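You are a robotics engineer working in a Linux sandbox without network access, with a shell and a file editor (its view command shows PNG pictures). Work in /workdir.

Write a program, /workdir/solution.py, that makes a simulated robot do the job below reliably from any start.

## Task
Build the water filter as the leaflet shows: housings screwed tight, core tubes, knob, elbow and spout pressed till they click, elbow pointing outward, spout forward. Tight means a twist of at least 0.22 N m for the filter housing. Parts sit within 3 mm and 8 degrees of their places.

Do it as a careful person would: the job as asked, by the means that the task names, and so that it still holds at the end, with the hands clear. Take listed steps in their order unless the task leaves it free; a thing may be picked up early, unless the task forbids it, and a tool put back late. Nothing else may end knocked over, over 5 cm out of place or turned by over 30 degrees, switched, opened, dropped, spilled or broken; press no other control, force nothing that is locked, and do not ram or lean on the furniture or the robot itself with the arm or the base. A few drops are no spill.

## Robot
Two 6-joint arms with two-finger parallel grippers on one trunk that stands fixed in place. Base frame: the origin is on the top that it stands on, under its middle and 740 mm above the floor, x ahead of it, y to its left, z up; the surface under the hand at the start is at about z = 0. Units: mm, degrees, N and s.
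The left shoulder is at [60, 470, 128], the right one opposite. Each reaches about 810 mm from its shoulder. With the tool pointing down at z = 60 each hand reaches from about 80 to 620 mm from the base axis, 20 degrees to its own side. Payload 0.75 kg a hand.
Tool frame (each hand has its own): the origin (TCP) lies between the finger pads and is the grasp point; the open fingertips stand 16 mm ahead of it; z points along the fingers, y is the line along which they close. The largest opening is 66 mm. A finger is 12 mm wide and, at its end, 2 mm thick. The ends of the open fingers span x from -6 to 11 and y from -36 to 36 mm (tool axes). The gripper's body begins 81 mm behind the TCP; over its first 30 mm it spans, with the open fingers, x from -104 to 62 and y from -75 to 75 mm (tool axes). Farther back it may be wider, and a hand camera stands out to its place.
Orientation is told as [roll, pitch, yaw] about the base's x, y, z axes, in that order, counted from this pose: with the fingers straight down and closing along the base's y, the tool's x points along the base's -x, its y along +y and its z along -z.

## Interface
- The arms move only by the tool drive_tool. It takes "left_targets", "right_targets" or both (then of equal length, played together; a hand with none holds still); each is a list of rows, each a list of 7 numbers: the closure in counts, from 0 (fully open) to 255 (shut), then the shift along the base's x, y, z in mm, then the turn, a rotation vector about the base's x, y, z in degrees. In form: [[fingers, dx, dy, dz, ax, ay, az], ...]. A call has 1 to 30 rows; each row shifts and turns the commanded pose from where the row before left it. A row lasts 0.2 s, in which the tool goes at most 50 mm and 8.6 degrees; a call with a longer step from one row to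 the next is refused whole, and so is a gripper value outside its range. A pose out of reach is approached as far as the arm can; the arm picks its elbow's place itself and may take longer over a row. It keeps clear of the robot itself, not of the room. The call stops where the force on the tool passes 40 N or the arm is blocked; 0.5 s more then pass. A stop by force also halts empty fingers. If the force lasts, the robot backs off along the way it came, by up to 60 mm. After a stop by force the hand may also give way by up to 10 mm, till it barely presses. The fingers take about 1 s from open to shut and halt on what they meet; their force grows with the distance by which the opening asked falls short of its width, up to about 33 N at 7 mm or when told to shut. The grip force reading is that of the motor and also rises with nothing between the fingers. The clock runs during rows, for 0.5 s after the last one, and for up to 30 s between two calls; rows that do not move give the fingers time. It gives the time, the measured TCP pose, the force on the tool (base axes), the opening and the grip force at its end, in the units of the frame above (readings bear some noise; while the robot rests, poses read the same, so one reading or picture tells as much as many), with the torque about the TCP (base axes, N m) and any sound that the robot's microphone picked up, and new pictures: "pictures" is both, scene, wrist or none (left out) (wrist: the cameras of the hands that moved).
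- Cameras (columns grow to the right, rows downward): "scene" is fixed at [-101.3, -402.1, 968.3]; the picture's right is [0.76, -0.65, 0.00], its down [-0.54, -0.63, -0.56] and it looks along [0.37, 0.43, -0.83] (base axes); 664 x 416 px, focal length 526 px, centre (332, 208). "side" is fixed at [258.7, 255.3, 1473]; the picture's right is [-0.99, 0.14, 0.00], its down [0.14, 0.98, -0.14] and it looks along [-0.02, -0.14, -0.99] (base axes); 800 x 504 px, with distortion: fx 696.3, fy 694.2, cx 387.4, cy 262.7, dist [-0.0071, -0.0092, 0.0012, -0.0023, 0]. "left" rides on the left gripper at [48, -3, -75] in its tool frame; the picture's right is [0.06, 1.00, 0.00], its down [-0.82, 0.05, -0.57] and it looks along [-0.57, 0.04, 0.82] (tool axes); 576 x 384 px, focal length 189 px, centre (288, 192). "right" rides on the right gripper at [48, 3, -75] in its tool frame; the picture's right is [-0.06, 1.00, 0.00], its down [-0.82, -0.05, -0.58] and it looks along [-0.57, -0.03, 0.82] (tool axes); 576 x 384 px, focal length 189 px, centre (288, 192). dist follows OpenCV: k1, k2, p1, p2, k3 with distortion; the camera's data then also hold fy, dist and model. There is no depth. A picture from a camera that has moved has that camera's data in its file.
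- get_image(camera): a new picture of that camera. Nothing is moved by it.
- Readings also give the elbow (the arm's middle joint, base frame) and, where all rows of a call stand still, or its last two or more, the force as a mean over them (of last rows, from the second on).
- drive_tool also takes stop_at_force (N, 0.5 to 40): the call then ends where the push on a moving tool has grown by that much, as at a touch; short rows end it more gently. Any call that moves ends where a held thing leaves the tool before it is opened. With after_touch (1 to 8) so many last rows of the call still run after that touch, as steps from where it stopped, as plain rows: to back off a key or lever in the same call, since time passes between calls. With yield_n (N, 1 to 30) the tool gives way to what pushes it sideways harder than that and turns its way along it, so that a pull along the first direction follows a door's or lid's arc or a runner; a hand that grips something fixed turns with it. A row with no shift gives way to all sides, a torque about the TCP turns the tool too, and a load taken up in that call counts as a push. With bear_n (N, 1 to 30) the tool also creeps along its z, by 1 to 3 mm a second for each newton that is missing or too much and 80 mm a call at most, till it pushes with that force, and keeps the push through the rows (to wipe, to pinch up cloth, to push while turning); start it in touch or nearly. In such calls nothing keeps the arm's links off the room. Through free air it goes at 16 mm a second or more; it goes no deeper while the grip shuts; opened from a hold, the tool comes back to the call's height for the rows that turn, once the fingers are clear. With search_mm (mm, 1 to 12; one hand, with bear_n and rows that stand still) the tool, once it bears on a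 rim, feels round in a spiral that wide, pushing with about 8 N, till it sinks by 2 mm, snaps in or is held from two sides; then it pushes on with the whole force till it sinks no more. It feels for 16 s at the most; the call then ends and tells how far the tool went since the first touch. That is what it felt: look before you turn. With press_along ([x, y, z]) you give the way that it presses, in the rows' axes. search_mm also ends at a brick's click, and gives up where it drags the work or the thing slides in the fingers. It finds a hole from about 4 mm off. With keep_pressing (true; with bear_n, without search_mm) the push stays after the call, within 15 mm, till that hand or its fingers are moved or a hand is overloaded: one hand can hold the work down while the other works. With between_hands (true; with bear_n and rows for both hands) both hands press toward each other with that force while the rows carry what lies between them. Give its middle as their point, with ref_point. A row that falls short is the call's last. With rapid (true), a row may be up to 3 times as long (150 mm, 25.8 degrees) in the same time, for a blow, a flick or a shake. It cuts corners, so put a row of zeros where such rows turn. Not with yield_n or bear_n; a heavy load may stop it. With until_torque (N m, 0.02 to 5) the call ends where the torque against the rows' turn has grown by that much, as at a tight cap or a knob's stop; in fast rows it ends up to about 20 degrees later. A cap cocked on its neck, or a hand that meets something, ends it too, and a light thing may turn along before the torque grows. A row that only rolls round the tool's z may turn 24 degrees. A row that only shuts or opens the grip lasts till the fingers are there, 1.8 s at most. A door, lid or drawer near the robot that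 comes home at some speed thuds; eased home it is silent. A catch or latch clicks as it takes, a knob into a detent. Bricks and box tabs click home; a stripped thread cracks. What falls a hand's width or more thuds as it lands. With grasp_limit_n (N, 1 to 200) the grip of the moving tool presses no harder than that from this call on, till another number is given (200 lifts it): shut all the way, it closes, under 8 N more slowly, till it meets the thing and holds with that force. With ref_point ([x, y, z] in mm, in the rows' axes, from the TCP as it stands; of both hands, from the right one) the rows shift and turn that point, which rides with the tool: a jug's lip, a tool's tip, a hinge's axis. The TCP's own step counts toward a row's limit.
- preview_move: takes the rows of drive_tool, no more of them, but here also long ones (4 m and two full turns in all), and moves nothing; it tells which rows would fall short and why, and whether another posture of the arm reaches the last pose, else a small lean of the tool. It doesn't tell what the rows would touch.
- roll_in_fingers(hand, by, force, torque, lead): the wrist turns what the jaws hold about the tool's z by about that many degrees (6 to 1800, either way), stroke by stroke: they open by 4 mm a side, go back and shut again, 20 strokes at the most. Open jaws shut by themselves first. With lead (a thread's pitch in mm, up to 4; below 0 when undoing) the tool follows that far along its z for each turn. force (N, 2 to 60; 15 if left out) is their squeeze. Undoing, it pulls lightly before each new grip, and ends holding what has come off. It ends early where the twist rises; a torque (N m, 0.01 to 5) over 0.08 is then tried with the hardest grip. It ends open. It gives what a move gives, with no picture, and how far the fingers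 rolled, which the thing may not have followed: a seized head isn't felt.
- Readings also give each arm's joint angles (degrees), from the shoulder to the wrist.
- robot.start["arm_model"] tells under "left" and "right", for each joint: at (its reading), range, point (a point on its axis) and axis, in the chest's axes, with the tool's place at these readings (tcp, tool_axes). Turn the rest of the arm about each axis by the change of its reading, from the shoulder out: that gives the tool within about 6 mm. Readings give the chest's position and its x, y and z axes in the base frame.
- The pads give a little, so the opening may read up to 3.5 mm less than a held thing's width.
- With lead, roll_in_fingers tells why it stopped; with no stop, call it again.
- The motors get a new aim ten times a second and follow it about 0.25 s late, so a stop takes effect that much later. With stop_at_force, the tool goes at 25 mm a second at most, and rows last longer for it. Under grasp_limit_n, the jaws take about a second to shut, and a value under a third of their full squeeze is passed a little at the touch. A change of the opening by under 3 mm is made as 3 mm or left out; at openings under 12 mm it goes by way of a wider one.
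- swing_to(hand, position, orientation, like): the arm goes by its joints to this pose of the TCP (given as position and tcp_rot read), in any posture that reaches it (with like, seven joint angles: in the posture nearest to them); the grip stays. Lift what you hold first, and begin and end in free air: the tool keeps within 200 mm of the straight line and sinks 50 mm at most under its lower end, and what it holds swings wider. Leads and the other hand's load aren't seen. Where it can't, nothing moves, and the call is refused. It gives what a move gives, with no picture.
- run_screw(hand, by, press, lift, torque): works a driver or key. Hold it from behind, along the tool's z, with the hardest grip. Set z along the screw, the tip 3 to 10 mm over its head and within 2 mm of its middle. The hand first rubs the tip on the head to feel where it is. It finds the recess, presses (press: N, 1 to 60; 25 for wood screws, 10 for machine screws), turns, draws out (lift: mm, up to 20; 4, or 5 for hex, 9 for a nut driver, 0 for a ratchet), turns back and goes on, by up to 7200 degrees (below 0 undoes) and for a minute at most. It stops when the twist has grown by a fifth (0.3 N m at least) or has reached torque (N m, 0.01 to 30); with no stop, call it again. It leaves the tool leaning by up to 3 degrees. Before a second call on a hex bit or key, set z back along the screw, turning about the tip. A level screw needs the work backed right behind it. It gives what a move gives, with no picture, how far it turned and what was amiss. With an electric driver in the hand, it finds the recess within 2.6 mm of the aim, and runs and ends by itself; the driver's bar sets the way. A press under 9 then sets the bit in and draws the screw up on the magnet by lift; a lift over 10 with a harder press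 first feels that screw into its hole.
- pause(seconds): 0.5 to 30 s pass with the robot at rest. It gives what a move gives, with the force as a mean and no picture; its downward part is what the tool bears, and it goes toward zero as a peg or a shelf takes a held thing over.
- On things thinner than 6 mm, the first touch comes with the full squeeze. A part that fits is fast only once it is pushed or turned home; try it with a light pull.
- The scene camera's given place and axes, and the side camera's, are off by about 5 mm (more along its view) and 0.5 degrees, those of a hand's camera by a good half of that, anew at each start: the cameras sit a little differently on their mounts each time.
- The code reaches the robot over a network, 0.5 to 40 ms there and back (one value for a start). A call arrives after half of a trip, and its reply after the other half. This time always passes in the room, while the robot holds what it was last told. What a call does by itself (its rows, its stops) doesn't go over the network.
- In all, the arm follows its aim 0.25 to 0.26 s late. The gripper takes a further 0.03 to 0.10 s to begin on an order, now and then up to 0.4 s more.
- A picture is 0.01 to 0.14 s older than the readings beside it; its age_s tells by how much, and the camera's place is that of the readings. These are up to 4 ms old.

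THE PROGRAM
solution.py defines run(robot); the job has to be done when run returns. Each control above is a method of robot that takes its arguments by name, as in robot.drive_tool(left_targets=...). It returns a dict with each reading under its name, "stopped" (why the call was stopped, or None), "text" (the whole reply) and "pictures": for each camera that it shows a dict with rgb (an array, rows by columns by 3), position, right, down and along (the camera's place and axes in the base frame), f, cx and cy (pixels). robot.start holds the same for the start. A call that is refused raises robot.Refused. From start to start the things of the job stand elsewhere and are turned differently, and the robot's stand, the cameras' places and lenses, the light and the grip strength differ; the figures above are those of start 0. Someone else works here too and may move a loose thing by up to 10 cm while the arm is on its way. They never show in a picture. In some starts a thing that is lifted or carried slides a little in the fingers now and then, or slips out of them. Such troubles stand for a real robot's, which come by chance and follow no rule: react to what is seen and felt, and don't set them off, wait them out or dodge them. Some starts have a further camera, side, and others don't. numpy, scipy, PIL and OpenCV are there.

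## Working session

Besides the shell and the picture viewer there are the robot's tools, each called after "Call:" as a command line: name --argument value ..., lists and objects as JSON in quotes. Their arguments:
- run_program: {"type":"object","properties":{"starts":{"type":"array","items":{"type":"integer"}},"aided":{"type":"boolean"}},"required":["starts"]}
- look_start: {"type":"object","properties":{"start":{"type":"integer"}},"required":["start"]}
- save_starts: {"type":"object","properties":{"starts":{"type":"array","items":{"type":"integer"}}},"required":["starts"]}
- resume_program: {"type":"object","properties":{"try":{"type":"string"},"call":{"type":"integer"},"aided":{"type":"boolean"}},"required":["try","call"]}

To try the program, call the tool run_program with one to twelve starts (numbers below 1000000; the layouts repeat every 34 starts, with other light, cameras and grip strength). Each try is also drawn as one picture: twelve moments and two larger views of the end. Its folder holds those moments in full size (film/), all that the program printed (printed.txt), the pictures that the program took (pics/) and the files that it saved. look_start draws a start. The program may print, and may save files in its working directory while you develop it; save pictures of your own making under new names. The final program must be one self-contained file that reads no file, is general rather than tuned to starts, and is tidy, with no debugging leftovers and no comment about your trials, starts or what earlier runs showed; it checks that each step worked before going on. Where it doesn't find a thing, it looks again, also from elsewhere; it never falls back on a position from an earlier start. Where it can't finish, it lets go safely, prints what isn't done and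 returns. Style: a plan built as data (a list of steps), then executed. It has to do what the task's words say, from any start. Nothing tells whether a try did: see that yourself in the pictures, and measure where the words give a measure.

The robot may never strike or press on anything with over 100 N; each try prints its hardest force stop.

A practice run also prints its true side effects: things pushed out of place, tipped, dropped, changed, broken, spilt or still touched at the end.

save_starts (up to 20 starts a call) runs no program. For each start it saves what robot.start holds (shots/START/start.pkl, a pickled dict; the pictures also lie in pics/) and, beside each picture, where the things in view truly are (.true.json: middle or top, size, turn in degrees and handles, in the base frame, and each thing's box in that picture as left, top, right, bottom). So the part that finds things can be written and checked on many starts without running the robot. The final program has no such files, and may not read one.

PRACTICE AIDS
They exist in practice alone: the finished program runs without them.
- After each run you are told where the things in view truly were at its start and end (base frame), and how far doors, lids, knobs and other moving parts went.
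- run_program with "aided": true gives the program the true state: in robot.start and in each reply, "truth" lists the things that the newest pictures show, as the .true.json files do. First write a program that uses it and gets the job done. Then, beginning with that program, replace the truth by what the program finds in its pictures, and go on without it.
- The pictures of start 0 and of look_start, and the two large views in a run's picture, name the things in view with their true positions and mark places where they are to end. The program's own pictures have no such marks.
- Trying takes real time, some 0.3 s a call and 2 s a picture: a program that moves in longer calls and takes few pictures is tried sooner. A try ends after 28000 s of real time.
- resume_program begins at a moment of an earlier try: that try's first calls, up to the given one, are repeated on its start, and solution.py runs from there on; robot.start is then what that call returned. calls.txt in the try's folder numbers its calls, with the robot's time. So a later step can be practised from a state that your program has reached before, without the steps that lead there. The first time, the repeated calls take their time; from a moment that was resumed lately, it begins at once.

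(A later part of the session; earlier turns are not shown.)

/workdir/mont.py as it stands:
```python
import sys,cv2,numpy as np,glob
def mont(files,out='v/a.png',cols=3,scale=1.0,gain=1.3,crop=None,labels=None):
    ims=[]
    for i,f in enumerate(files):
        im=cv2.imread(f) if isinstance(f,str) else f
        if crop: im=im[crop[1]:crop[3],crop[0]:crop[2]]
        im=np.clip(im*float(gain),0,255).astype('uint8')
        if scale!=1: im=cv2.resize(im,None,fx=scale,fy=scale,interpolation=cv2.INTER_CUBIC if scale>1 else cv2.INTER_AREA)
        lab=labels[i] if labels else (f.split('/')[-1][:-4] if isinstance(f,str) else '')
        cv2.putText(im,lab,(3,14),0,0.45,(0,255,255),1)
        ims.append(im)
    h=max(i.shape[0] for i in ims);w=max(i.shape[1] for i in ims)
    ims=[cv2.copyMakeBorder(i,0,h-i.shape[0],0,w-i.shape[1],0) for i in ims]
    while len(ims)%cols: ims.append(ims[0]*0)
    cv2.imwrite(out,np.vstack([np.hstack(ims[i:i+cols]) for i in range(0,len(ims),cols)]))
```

```bash
cd /workdir && cat lab.py rp.py sh.py tr.sh t9.py t4.py; ls; ls runs runs/012* | head -60
```

```text
"""offline: exec(open('lab.py').read())"""
import build,sys,os,json,glob
exec(compile(build.source(),'built','exec'))
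open('built','w').write(build.source())
exec(open('src/dv.py').read())
from truth import things
def shot(s): return pickle.load(open(f'shots/{s}/start.pkl','rb'))
def rundir(r):
    if isinstance(r,int): r=f'{r:03d}'
    g=sorted(glob.glob(f'runs/{r}*')); return g[0]
class Done(BaseException): pass
class Replay:
    class Refused(Exception): pass
    def __init__(s,d,upto=10**9):
        s.d=d;s.L=pickle.load(open(d+'/log.pkl','rb'));s.i=0;s.upto=upto;s.files={}
        F={}
        for f in sorted(glob.glob(d+'/pics/*.png'),key=lambda f:int(os.path.basename(f).split('_')[0])): F.setdefault(os.path.basename(f)[:-4].split('_')[1],[]).append(f)
        for i,(n,k,r,t) in enumerate(s.L):
            for c in (r.get('pictures') or {}): s.files[i,c]=F[c].pop(0)
        s.start=s.get(0)
    def get(s,i):
        r=dict(s.L[i][2])
        if r.get('pictures'): r['pictures']={c:{**p,'rgb':cv2.imread(s.files[i,c])[:,:,::-1]} for c,p in r['pictures'].items()}
        return r
    def __getattr__(s,n):
        def g(**k):
            s.i+=1;_T['n']=s.i
            if s.i>=len(s.L) or s.i>s.upto: raise Done()
            if s.L[s.i][0]!=n: print('DIVERGED',s.i,n,s.L[s.i][0]); raise Done()
            if 'refused' in s.L[s.i][2]: raise s.Refused(s.L[s.i][2]['refused'])
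            return s.get(s.i)
        return g
def rgb8(im,gain=150): return np.clip(np.nan_to_num(im[:,:,::-1])*gain,0,255).astype('uint8')
def zoom(v,p,r_mm,bodies=(),others=(),size=260,gain=140):
    p=np.array(p,float);uv=v.project(p);r=v.f/max(apply(inv(v.T),p)[2],20)*r_mm;k=size/2/r
    im=np.clip(cv2.warpAffine(v.image[:,:,::-1]*(0.6+.4*v.usable[...,None]).astype('f4'),np.array([[k,0,size/2-uv[0]*k],[0,k,size/2-uv[1]*k]]),(size,size),flags=cv2.INTER_CUBIC)*gain,0,255).astype('uint8')
    for b in bodies:
        e=Edges(v,b,[o for o in list(bodies)+list(others) if o is not b])
        if not len(e): continue
        e.match(b.T,1.5);ok=(e.weight>.2)&(abs(e.misses(b.T))<1.2)
        for q,o in zip((v.project(apply(b.T,e.points))-uv)*k+size/2,ok): cv2.circle(im,(int(q[0]*8),int(q[1]*8)),7,(0,255,0) if o else (0,0,255),-1,cv2.LINE_AA,3)
    return im
def jobfor(s):
    j=Job(Replay(rundir(SURV[s])));j.surroundings=Surroundings.__new__(Surroundings);P,j.base.T,j.rack.T,j.leaflet.T,j.surroundings.__dict__=pickle.load(open(f'v/found{s}.pkl','rb'));j.parts=[Part(KINDS[n],T) for n,T in P];return j
def surveyed(run):
    f=f'v/sv_{run}.pkl'
    j=Job(Replay(rundir(run)));V=j.survey()
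    return j,V
SURV={0:'010_start0',6:'010_start6',10:'010_start10',13:'010_start13',18:'010_start18',23:'010_start23',27:'010_start27',30:'010_start30',2:'012_start2',9:'012_start9'}
"""python rp.py rundir xN.py : replay offline"""
exec(open('lab.py').read())
if len(sys.argv)>2: exec(open(sys.argv[2]).read())
_T['echo']=True
try: main(Replay(rundir(sys.argv[1])))
except Done: pass
"""python sh.py run call,call,... [cols] [scale] [crop]"""
exec(open('lab.py').read())
R=Replay(rundir(sys.argv[1]));calls=[int(c) for c in sys.argv[2].split(',')]
F=[(i,f) for c in calls for (i,cam),f in R.files.items() if i==c]
crop=eval(sys.argv[5]) if len(sys.argv)>5 else None
ims=[cv2.imread(f) for i,f in F];ims=[np.clip(im*(150/np.percentile(im,70)),0,255).astype('uint8') for im in ims]
mont(ims,labels=[str(i) for i,f in F],cols=int(sys.argv[3]) if len(sys.argv)>3 else 4,scale=float(sys.argv[4]) if len(sys.argv)>4 else 1,gain=1,crop=crop)
#!/bin/bash
# tr.sh run [from] [to] [width]
grep -v -E "sighting|calibrated|discover|mount|\] turn |\] rack " runs/$1/trace.txt | awk -v a=${2:-0} -v b=${3:-99999} -F'[][]' '$2>=a && $2<=b' | sed -E 's/  +/ /g; s/\[ /[/g' | cut -c1-${4:-330}
exec(open('lab.py').read())
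for s in map(int,sys.argv[1:]):
    j=jobfor(s);out=[];t0=time.time()
    for st in PLAN:
        try:
            tr=j.choose(st);o=f"{st.kind[:3]}:{tr.arm.hand[0]}{tr.cost:.1f}/{tr.part.kind.grasps.classes[tr.grasp[0]][1]}"
            if tr.stopover is not None:
                tr.part.T=tr.stopover;tr=j.choose(st);o+=f">{tr.arm.hand[0]}{tr.cost:.1f}/{tr.part.kind.grasps.classes[tr.grasp[0]][1]}"+'!'*(tr.stopover is not None)
            tr.part.seat=st.pose(st.seat);tr.part.T=j.base.T@tr.part.seat;out.append(o)
        except Failure:
            out.append(st.kind[:3]+':X')
            for p in j.loose(st.kind)[:1]: p.seat=st.pose(st.seat);p.T=j.base.T@p.seat
    print(s,round(time.time()-t0),' '.join(out),flush=True)
exec(open('lab.py').read())
NEED=['ring','tube','disc','housing']*3+['green cartridge','black cartridge','white cartridge','valve','strainer','knob','elbow','spout']
for s in map(int,sys.argv[1:]):
    w=Workplace(Replay(rundir(SURV[s])));V=w.survey();t0=time.time();_T['lines']=[]
    w.find_furniture(V);w.find_parts(V,NEED)
    print('=====',s,round(time.time()-t0));print('\n'.join(l[5:].replace('discover ','')[:190] for l in _T['lines']))
    pickle.dump(([(p.name,p.T) for p in w.parts],w.base.T,w.rack.T,w.leaflet.T,w.surroundings.__dict__),open(f'v/found{s}.pkl','wb'))
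V0.pkl
V1.pkl
VS.pkl
base0.py
base1.py
build.py
built
cal0.pkl
cal0.py
cal1.py
fing2.py
lab.py
meas1.py
meas2.py
mont.py
old
pics
rp.py
runs
sh.py
shots
solution.py
src
start0
t1.py
t10.py
t2.py
t3.py
t4.py
t5.py
t6.py
t7.py
t8.py
t9.py
tr.sh
truth.py
v
x1.py
x2.py
x3.py
runs:
003_start0
004_start0
004_start1
005_start24
006_start0
006_start24
006_start26
006_start9
007_start24
008_start0
008_start24
008_start9
009_start0
009_start24
010_start0
010_start10
010_start13
010_start18
010_start23
010_start27
010_start30
010_start6
011_start0
011_start18
011_start6
012_start0
012_start10
012_start18
012_start2
012_start6
012_start9

runs/012_start0:
calls.txt
film
film.png
log.pkl
pics
printed.txt
solution.py
trace.txt

runs/012_start10:
calls.txt
film
film.png
log.pkl
pics
printed.txt
solution.py
trace.txt

runs/012_start18:
calls.txt
film
film.png
log.pkl
pics
printed.txt
```

View /workdir/start0/pics/000_scene.png

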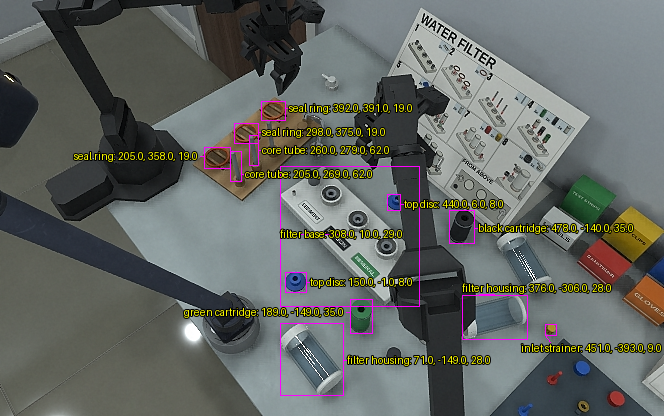

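```bash
cd /workdir && ./tr.sh 012_start0 0 9999 200 | grep -v settle | head -130
```

```text
[4] base 0.73 [310. 15. 0.] -90.00
[28] RING MODE 0
[28] choose sediment seal ring left 1.36 0 2 [385.77 391.97 17.78] None
[30] confirm ring 0.60 [0.74 0.01 0.13 -0.02 0.02 -0.04]
[31] confirm ring 0.63 [0.18 0.23 -0.83 0.12 0.05 0.19]
[34] gripped 56.00 0.40 [-0.01 0.23 1.4 0.12 0.28 -0.24]
[35] held ring 56.00 105 241 [0.95 -0.23 3.96 0.28 0.58 0.01]
[36] held ring 56.00 59 241 [2.88 -0.3 0.94 0.19 4.25 -0. ]
[36] base 557 683 [-0.1 0.13 0.05 0.09 0.1 0.11]
[41] enter [-0.47 1.03 38.71 0.56 0.23 0.09] 56.00
[44] base 625 748 [0.2 0.12 0.22 0.15 -0.08 -0. ]
[44] placed sediment seal ring 0.82 [0.53 1.42 27.96 -0.05 -0.11 -0.07]
[44] RING MODE 1
[44] choose carbon seal ring left 1.49 0 3 [293.4 373.93 16.44] None
[45] confirm ring 0.59 [-0.29 0.41 0.62 0.04 -0.01 0.11]
[46] confirm ring 0.58 [0.14 0.1 -0.22 0.07 0.01 0.16]
[47] gripped 54.20 0.90 [0.8 -0.41 0.68 0.06 -0.14 0.53]
[48] held ring 54.00 42 233 [1.23 -0.02 3.08 0.01 7.12 -0. ]
[49] held ring 54.00 23 226 [1.22 0.35 -0.58 -0.19 -3.6 0.01]
[49] base 575 721 [-0.38 -0.21 -0.48 0.04 0.22 -0.06]
[53] enter [0.96 1.41 39.15 0.11 -0.1 0.22] 54.00
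[56] base 693 806 [-0.13 0.19 -0.14 0.09 0.01 0.02]
[56] placed carbon seal ring 0.00 [1.1 -0.08 26.72 -0.75 -0.49 0.09]
[56] RING MODE 2
[56] choose mineral seal ring left 2.87 -10 6 [200.12 356.22 16.51] None
[57] confirm ring 0.67 [-1.04 -0.6 0.12 0. 0.02 -0.01]
[58] confirm ring 0.00 [0. 0. 0. 0. 0. 0.]
[59] gripped 4.40 33.20 [0.45 -0.03 0.9 0.14 0.11 0.41]
[60] held ring 4.40 98 128 [-0.17 0.18 0.75 1.07 -2.29 1.23]
[61] held ring 4.20 98 127 [-0.3 -0.11 0.73 -0.19 1.1 0.7 ]
[61] base 519 596 [-0.18 -0.15 -0.1 0.08 0.28 -0.09]
[66] enter [1.09 0.65 44.77 -0.18 -0.17 0.5 ] 4.40
[69] base 571 620 [-0.03 -0.38 -0.09 0.06 0.17 0.06]
[69] placed mineral seal ring 0.86 [0.48 1.03 27.85 -0.22 -0.03 -0.01]
[69] choose sediment core tube left 0.00 0 3 [310.35 288.34 8.6 ] None
[70] confirm tube 0.45 [-1.95 -0.33 -0.02 0.01 0. 0.03]
[71] confirm tube 0.75 [-0.27 0.63 0.45 -0.06 0.01 -0.18]
[74] gripped 8.40 33.10 [-0.95 1.02 -0.47 0.17 0.21 -0.09]
[75] held tube 8.40 31 56 [0.32 0.03 -0.19 -0.16 -0.45 0. ]
[76] held tube 8.40 40 56 [0.19 -0.01 -0.22 0.03 -0.06 0. ]
[76] base 357 410 [1.05 0.22 -0.16 0.11 -0.2 0.1 ]
[81] TOLD the left tool went since the first touch: [0.5, -1.0, -2.7] heard: snap stopped in row 3 (left hand): it sank and bears again, or is held from two sides; the commanded pose is now the measur
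[81] searched [0.94 -1.6 27.52 0.19 0.2 0.2 ] [5.1, -8.3, 6.3] 4.40 stopped in row 3 (left hand): it sank and bears again, or is held from two sides; the commanded pose is now the measured one
[82] rest [0.94 -1.6 27.62 0.19 0.2 0.2 ] [-1.8, 3.7, -0.4]
[82] held tube 8.40 21 46 [0.38 0.55 -0.64 -0.9 2.61 0.01]
[84] base 382 414 [-0.08 0.08 0.25 0.17 -0.3 -0.13]
[84] placed sediment core tube 0.41 [0.01 -0.01 29.05 0.11 -0.11 -0. ]
[84] aim-lag [-0.27 -1.66 4.13 0.25 -4.55 -0.37]
[85] choose carbon core tube left 0.00 0 3 [255.53 277.87 8.51] None
[86] confirm tube 0.16 [-16.62 8.17 -0.03 -0. -0.02 0.01]
[86] FAIL the tube is not where it was
[86] choose sediment cartridge right 1.93 30 5 [267.6 -252.28 -0.13] None
[88] confirm white cartridge 0.72 [-1.21 -0.48 0.92 1.1 -0.16 0.48]
[89] confirm white cartridge 0.70 [0.07 0.6 -0.76 0.86 -0.16 -0.15]
[93] gripped 35.60 32.90 [0.2 -2.13 -0.14 0.2 -0.33 0.21]
[94] held white cartridge 35.60 157 264 [-1.32 0.16 0.2 0.12 -0.63 -0.04]
[95] held white cartridge 35.60 154 267 [0.12 0.05 0.02 -0.14 0.1 0.04]
[95] base 135 161 [0.36 -0.35 0.24 -0.12 -0.09 0.13]
[100] TOLD the right tool went since the first touch: [-1.5, -0.7, -56.9]
[100] searched [0.39 1.7 77.86 1.71 -0.64 1.01] [4.3, 10.3, 5.2] 10.70 None
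[101] borne [0.88 3.56 45.3 2.96 -1.26 1.26] [3.1, 9.3, 13.2]
[102] rest [0.88 3.57 45.21 2.96 -1.27 1.16] [3.4, 9.0, 13.0]
[102] held white cartridge 35.60 146 245 [-0.06 -0.14 -0.35 -0. 1.24 -0. ]
[104] base 177 188 [-0.83 0.31 -0.06 -0.12 -0.18 -0.18]
[104] placed sediment cartridge 0.63 [-1.32 1.01 45.99 0.71 1.82 -0. ]
[104] aim-lag [0.1 -5.05 -1.25 -0.04 0.02 -0.04]
[105] choose sediment top disc left 0.31 0 19 [147.42 -1.9 0.81] None
[107] confirm disc 0.76 [-0.77 0.39 -0.17 0.02 -0.05 0.02]
[108] confirm disc 0.76 [0.27 -0.55 -0.3 -0.08 -0.09 0.03]
[110] gripped 20.60 33.40 [-0.61 -0.64 0.33 -0.13 -0.05 0.42]
[111] held disc 20.60 89 138 [-0.16 -0.02 0.41 -0.17 -0.52 -0. ]
[112] held disc 20.60 81 138 [-0.06 0.01 0.05 -0.13 0.09 -0. ]
[112] base 254 283 [0.53 -0.01 0.04 -0.07 -0.29 0.09]
[115] TOLD the left tool went since the first touch: [1.1, -2.4, -2.0]
[115] searched [0.7 -2.26 112.63 -2.06 -1.58 0.15] [-7.2, 13.0, 5.6] 19.80 None
[116] rest [0.6 -2.26 112.63 -2.06 -1.58 0.15] [-6.7, 12.4, 5.8]
[116] held disc 20.40 52 103 [0.07 -0.04 -0.61 -0.03 0.46 -0. ]
[118] base 306 339 [0.19 -0.25 0.11 0.19 -0.38 0.05]
[118] placed sediment top disc 0.66 [0.72 0.35 114.5 0.7 -0.3 -0.04]
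[118] aim-lag [0.29 -4.29 -0.58 -0.13 -0.06 0.44]
[119] choose sediment housing right 5.86 45 0 [323.34 -280.01 29.05] [450. 120.]
[121] confirm housing 0.64 [-1.02 -1.08 -1.09 0.07 0.14 0.71]
[122] confirm housing 0.50 [-0.12 0.13 -0.54 -0.11 -0.22 0.05]
[124] gripped 54.80 33.00 [0.3 0.25 -0.59 -0.2 -0.18 0.04]
[125] held housing 54.80 128 323 [-1.78 -0.69 0.87 -0.6 3.3 0.32]
[127] held housing 54.80 109 322 [0.19 0.07 0.59 -0.19 0.21 0.11]
[128] stood [2.31 1.06 1.73 0.23 0. -0.22]
[131] confirm housing 0.46 [2.29 -1.46 -0.04 0.06 -0.35 0.08]
[131] choose sediment housing left 0.00 0 16 [454.98 119.66 -0.04] None
[133] confirm housing 0.75 [0.26 2.26 -1.06 0.35 0.31 0.68]
[134] confirm housing 0.48 [-0.07 -0.46 0.05 0.41 0.47 0.91]
[137] gripped 54.40 32.70 [0.02 -0.46 0.35 0.34 0.27 -0.16]
[138] held housing 54.40 86 162 [1.3 -0.18 -1.36 -0.13 -0.66 0. ]
[139] held housing 54.40 90 159 [0.17 0.42 -0.39 -0.12 0.2 -0. ]
[139] base 216 225 [-0.2 0.28 0.59 0.2 -0.14 -0.14]
[141] down [-1.7 2.31 42.74 -0.06 -0. 0.13]
[143] TOLD the left tool went since the first touch: [-2.5, 2.5, -2.6] stopped in row 3 (left hand): it sank and bears again, or is held from two sides; the commanded pose is now the measured one
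[143] searched [1.95 -2.86 40.56 -2.08 -1.64 0.62] [-3.9, 5.6, -6.1] 11.90 stopped in row 3 (left hand): it sank and bears again, or is held from two sides; the commanded pose is now the measured one
[144] rest [1.63 -2.5 40.56 -1.99 -1.59 0.61] [-4.3, 5.6, -4.7]
[144] held housing 54.40 87 172 [-0.86 -0.25 0.82 -0.13 0.63 0. ]
[146] base 391 423 [-0.15 -0.09 0.45 0.12 -0.1 0.03]
[146] placed sediment housing 0.69 [2.88 0.5 38.24 0.5 -1.17 0.11]
[146] aim-lag [0.01 -3.29 4.33 0.25 -4.63 -0.4 ]
[147] screw with left 0.01
[148] base 318 382 [0.45 0.26 0.52 0.04 -0.16 0.01]
[148] housing 0.54 [0.55 -0.86 40.18 0.11 -0.13 0.04]
[151] TOLD fingers rolled: 153.0 strokes: 5
[151] rolled 180 [-1.32 -2.55 -31.12 1.54 -0.03 -172.97] 65.60 None {'stopped': None, 't': 415.8, 'fingers rolled': 153.0, 'strokes': 5} [-0.06, 0.01, 0.4]
[152] base 300 364 [-2.76 0.71 1.51 -0.21 -0.15 0.84]
[152] housing 0.44 [0.9 1.66 38.5 -0.01 0.31 -0. ]
[153] TOLD fingers rolled: 3.0 strokes: 3 stopped: the arm has no room for the strokes
[153] rolled 360 [0.99 -5.21 -48.91 1.47 2.36 -173.53] 54.20 the arm has no room for the strokes {'stopped': 'the arm has no room for the strokes', 't': 466.0, 'fingers rolled': 3.0, 'strokes': 3} [-0
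[154] base 272 351 [0.6 0.49 1.37 -0. -0.18 -0.1 ]
[154] housing 0.23 [0.39 0.29 38.84 -0.76 -0.03 0. ]
[155] TOLD stopped: the force on the tool changed by as much as was asked; the commanded pose is now the measured one fingers rolled: 0.0 strokes: 0
[155] rolled 360 [-1.14 -7.93 -14.14 0.71 4.84 -173.87] 66.00 the force on the tool changed by as much as was asked; the commanded pose is now the measured one {'stopped': 'the force on the tool chang
[156] base 301 350 [-0.52 -0.58 1.33 -0.28 -0.19 0.11]
[156] housing 0.40 [-2.52 1.66 40.09 -0.06 2.25 -0.01]
[157] TOLD fingers rolled: 3.0 strokes: 3 stopped: the arm has no room for the strokes
[157] rolled 720 [3.62 -9.67 -25.49 1.33 6.82 -174. ] 51.80 the arm has no room for the strokes {'stopped': 'the arm has no room for the strokes', 't': 545.4, 'fingers rolled': 3.0, 'strokes': 3} [-0.
[158] base 292 366 [0.18 -0.17 1.15 -0.19 -0.12 0.03]
[158] housing 0.34 [-3.48 -0.17 35.56 -0.05 1.76 0.02]
[160] base 304 352 [-0.99 -0.4 0.97 -0.32 0.03 -0.21]
[160] placed sediment housing 0.46 [-2.73 0.25 40.43 0.07 2.38 -0.45]
```

```bash
cd /workdir && cat truth.py src/dv.py; python -c "
import json
d=json.load(open('shots/0/pics/000_scene.true.json'))
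for t in (d if isinstance(d,list) else d.get('things',d)): print({k:v for k,v in t.items() if k!='box'})
" | cut -c1-200; cat runs/012_start0/printed.txt | tail -30
```

```text
import json,glob,sys,pickle
def things(s):
    out={}
    for f in sorted(glob.glob(f'shots/{s}/pics/*.true.json')):
        d=json.load(open(f))
        for t in d['things']:
            k=(t['name'],tuple(t['centre']))
            out.setdefault(k,t)
    return sorted(out.values(),key=lambda t:(t['name'],t['centre']))
if __name__=='__main__':
    for s in sys.argv[1:]:
        d=pickle.load(open(f'shots/{s}/start.pkl','rb'))
        P=d['pictures'];print('==',s,list(P),d['left_position'],d['right_position'],P['scene']['position'],P['scene']['f'])
        for t in things(s):
            print('  ',{k:v for k,v in t.items() if k!='box'})
import json,glob,sys,os
from mont import mont
np.set_printoptions(precision=2,suppress=True,linewidth=200)
def loadpic(f):
    d=json.load(open(f[:-4]+'.json')); d['rgb']=cv2.imread(f)[:,:,::-1]; return d
def draw(view,bodies,k=2,gain=150,crop=None,others=(),match=False):
    im=np.clip(cv2.resize(view.image[:,:,::-1],None,fx=k,fy=k,interpolation=cv2.INTER_CUBIC)*gain,0,255).astype('uint8')
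    for b in bodies:
        e=Edges(view,b,[o for o in list(bodies)+list(others) if o is not b])
        uv=view.project(apply(b.T,e.points))
        e.match(b.T,1.5); ok=(e.weight>0.2)&(np.abs(e.misses(b.T))<1) if len(e) else []
        for p,o in zip(uv,ok):
            cv2.circle(im,(int((p[0]+.5)*k*8-4),int((p[1]+.5)*k*8-4)),5,(0,255,0) if o else (0,0,255),-1,cv2.LINE_AA,3)
    if crop: im=im[int(max(0,crop[1])*k):int(crop[3]*k),int(max(0,crop[0])*k):int(crop[2]*k)].copy()
    return im
def render(view,bodies):
    h,w=view.usable.shape; U,V=np.meshgrid(np.arange(w),np.arange(h))
    d,c,who=cast(bodies,view.eye,view.rays(np.c_[U.ravel(),V.ravel()].astype(float)))
    return c.reshape(h,w,3),who.reshape(h,w)
def remap_points(e,S0,S1):
    P=e.points.copy()
    for i in np.unique(e.owner):
        m=e.owner==i;a,b=S0[i],S1[i];p=apply(a.back,P[m])
        if isinstance(a,Box): p=b.low+(p-a.low)/(a.high-a.low)*(b.high-b.low)
        else:
            r=np.hypot(p[:,0],p[:,1]);outer=abs(r-a.radius)<1e-3
            p[:,:2]*=np.where(outer,b.radius,b.bore)[:,None]/r[:,None]
            p[:,2]=b.z0+(p[:,2]-a.z0)/(a.z1-a.z0)*(b.z1-b.z0)
        P[m]=apply(b.frame,p)
    return P
def geofit(make,G,free,obs,prior6,widths=(5,4,3,3,2,2,1.5,1.5),gs=3,others=lambda i:[]):
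    """obs: list of [view, T]; refines G and the T's"""
    G=dict(G)
    for w in widths:
        S0=make(G);E=[Edges(v,Body('x',S0,T),others(i)) for i,(v,T) in enumerate(obs)]
        for e,(v,T) in zip(E,obs): e.match(T,w)
        n=len(free);N=sum(len(e) for e in E);J=np.zeros((N,n+6*len(obs)));r=np.zeros(N);o=0
        Sd=[make({**G,k:G[k]+.01}) for k in free];c=Body('x',S0).centre
        for i,(e,(v,T)) in enumerate(zip(E,obs)):
            s=slice(o,o+len(e));o+=len(e);r[s]=e.misses(T);P0=e.points
            for k in range(n):
                e.points=remap_points(e,S0,Sd[k]);J[s,k]=(e.misses(T)-r[s])/.01;e.points=P0
            for k in range(6): J[s,n+6*i+k]=(e.misses(nudged(T,np.eye(6)[k]*.01,c))-r[s])/.01
        W=np.concatenate([e.weight for e in E]);x=np.zeros(J.shape[1]);K=np.diag(1/np.r_[[gs]*n,list(prior6)*len(obs)]**2.)
        for _ in range(5):
            rr=r+J@x;ww=W/(1+(rr/(.6*w))**2)**2;H=(J.T*ww)@J+K;x-=np.linalg.solve(H,J.T@(ww*rr)+K@x)
        for k,d in zip(free,x): G[k]+=d
        for i,ob in enumerate(obs): ob[1]=nudged(ob[1],x[n+6*i:n+6*i+6],c)
    sd=np.sqrt(np.diag(np.linalg.inv(H)))[:n]*.5
    print('rms',np.sqrt(np.sum(ww*rr**2)/ww.sum()).round(2),' '.join(f'{k}={G[k]:.2f}({s:.2f})' for k,s in zip(free,sd)))
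    return G
{'name': 'filter base', 'centre': [308.0, 10.0, 29.0], 'size': [330.0, 125.0, 58.0], 'yaw': -90.0, 'tilt': 0, 'foot_top_z': [0.0, 58.0]}
{'name': 'seal ring', 'centre': [205.0, 358.0, 19.0], 'size': [58.0, 58.0, 5.0], 'yaw': -80.0, 'tilt': 0, 'foot_top_z': [16.0, 21.0]}
{'name': 'white cartridge', 'centre': [268.0, -252.0, 35.0], 'size': [37.0, 37.0, 70.0], 'yaw': 70.0, 'tilt': 0, 'foot_top_z': [0.0, 70.0]}
{'name': 'top disc', 'centre': [431.0, -78.0, 8.0], 'size': [42.0, 42.0, 16.0], 'yaw': -8.0, 'tilt': 0, 'foot_top_z': [0.0, 16.0]}
{'name': 'seal ring', 'centre': [298.0, 375.0, 19.0], 'size': [58.0, 58.0, 5.0], 'yaw': -80.0, 'tilt': 0, 'foot_top_z': [16.0, 21.0]}
{'name': 'black cartridge', 'centre': [478.0, -140.0, 35.0], 'size': [37.0, 37.0, 70.0], 'yaw': 0.0, 'tilt': 0, 'foot_top_z': [0.0, 70.0]}
{'name': 'top disc', 'centre': [150.0, -1.0, 8.0], 'size': [42.0, 42.0, 16.0], 'yaw': 37.0, 'tilt': 0, 'foot_top_z': [0.0, 16.0]}
{'name': 'seal ring', 'centre': [392.0, 391.0, 19.0], 'size': [58.0, 58.0, 5.0], 'yaw': -80.0, 'tilt': 0, 'foot_top_z': [16.0, 21.0]}
{'name': 'green cartridge', 'centre': [189.0, -149.0, 35.0], 'size': [37.0, 37.0, 70.0], 'yaw': 152.0, 'tilt': 0, 'foot_top_z': [0.0, 70.0]}
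{'name': 'top disc', 'centre': [440.0, 6.0, 8.0], 'size': [42.0, 42.0, 16.0], 'yaw': 3.0, 'tilt': 0, 'foot_top_z': [0.0, 16.0]}
{'name': 'inlet strainer', 'centre': [451.0, -393.0, 9.0], 'size': [16.0, 16.0, 18.0], 'yaw': -61.0, 'tilt': 0, 'foot_top_z': [0.0, 18.0]}
{'name': 'check valve', 'centre': [485.0, -49.0, 9.0], 'size': [16.0, 16.0, 18.0], 'yaw': 33.0, 'tilt': 0, 'foot_top_z': [0.0, 18.0]}
{'name': 'core tube', 'centre': [205.0, 269.0, 62.0], 'size': [10.0, 10.0, 108.0], 'yaw': -80.0, 'tilt': 0, 'foot_top_z': [8.0, 116.0]}
{'name': 'filter housing', 'centre': [71.0, -149.0, 28.0], 'size': [57.0, 57.0, 116.0], 'yaw': -92.0, 'tilt': 90, 'foot_top_z': [0.0, 57.0]}
{'name': 'core tube', 'centre': [260.0, 279.0, 62.0], 'size': [10.0, 10.0, 108.0], 'yaw': -80.0, 'tilt': 0, 'foot_top_z': [8.0, 116.0]}
{'name': 'filter housing', 'centre': [376.0, -306.0, 28.0], 'size': [57.0, 57.0, 116.0], 'yaw': -26.0, 'tilt': 90, 'foot_top_z': [0.0, 57.0]}
[44] placed sediment seal ring 0.82 [ 0.53  1.42 27.96 -0.05 -0.11 -0.07]
[56] placed carbon seal ring 0.00 [ 1.1  -0.08 26.72 -0.75 -0.49  0.09]
[69] placed mineral seal ring 0.86 [ 0.48  1.03 27.85 -0.22 -0.03 -0.01]
[84] placed sediment core tube 0.41 [ 0.01 -0.01 29.05  0.11 -0.11 -0.  ]
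carbon core tube FAIL the tube is not where it was
[104] placed sediment cartridge 0.63 [-1.32  1.01 45.99  0.71  1.82 -0.  ]
[118] placed sediment top disc 0.66 [  0.72   0.35 114.5    0.7   -0.3   -0.04]
[146] placed sediment housing 0.69 [ 2.88  0.5  38.24  0.5  -1.17  0.11]
[160] placed sediment housing 0.46 [-2.73  0.25 40.43  0.07  2.38 -0.45]
calls 161 real 465 cpu 23
```

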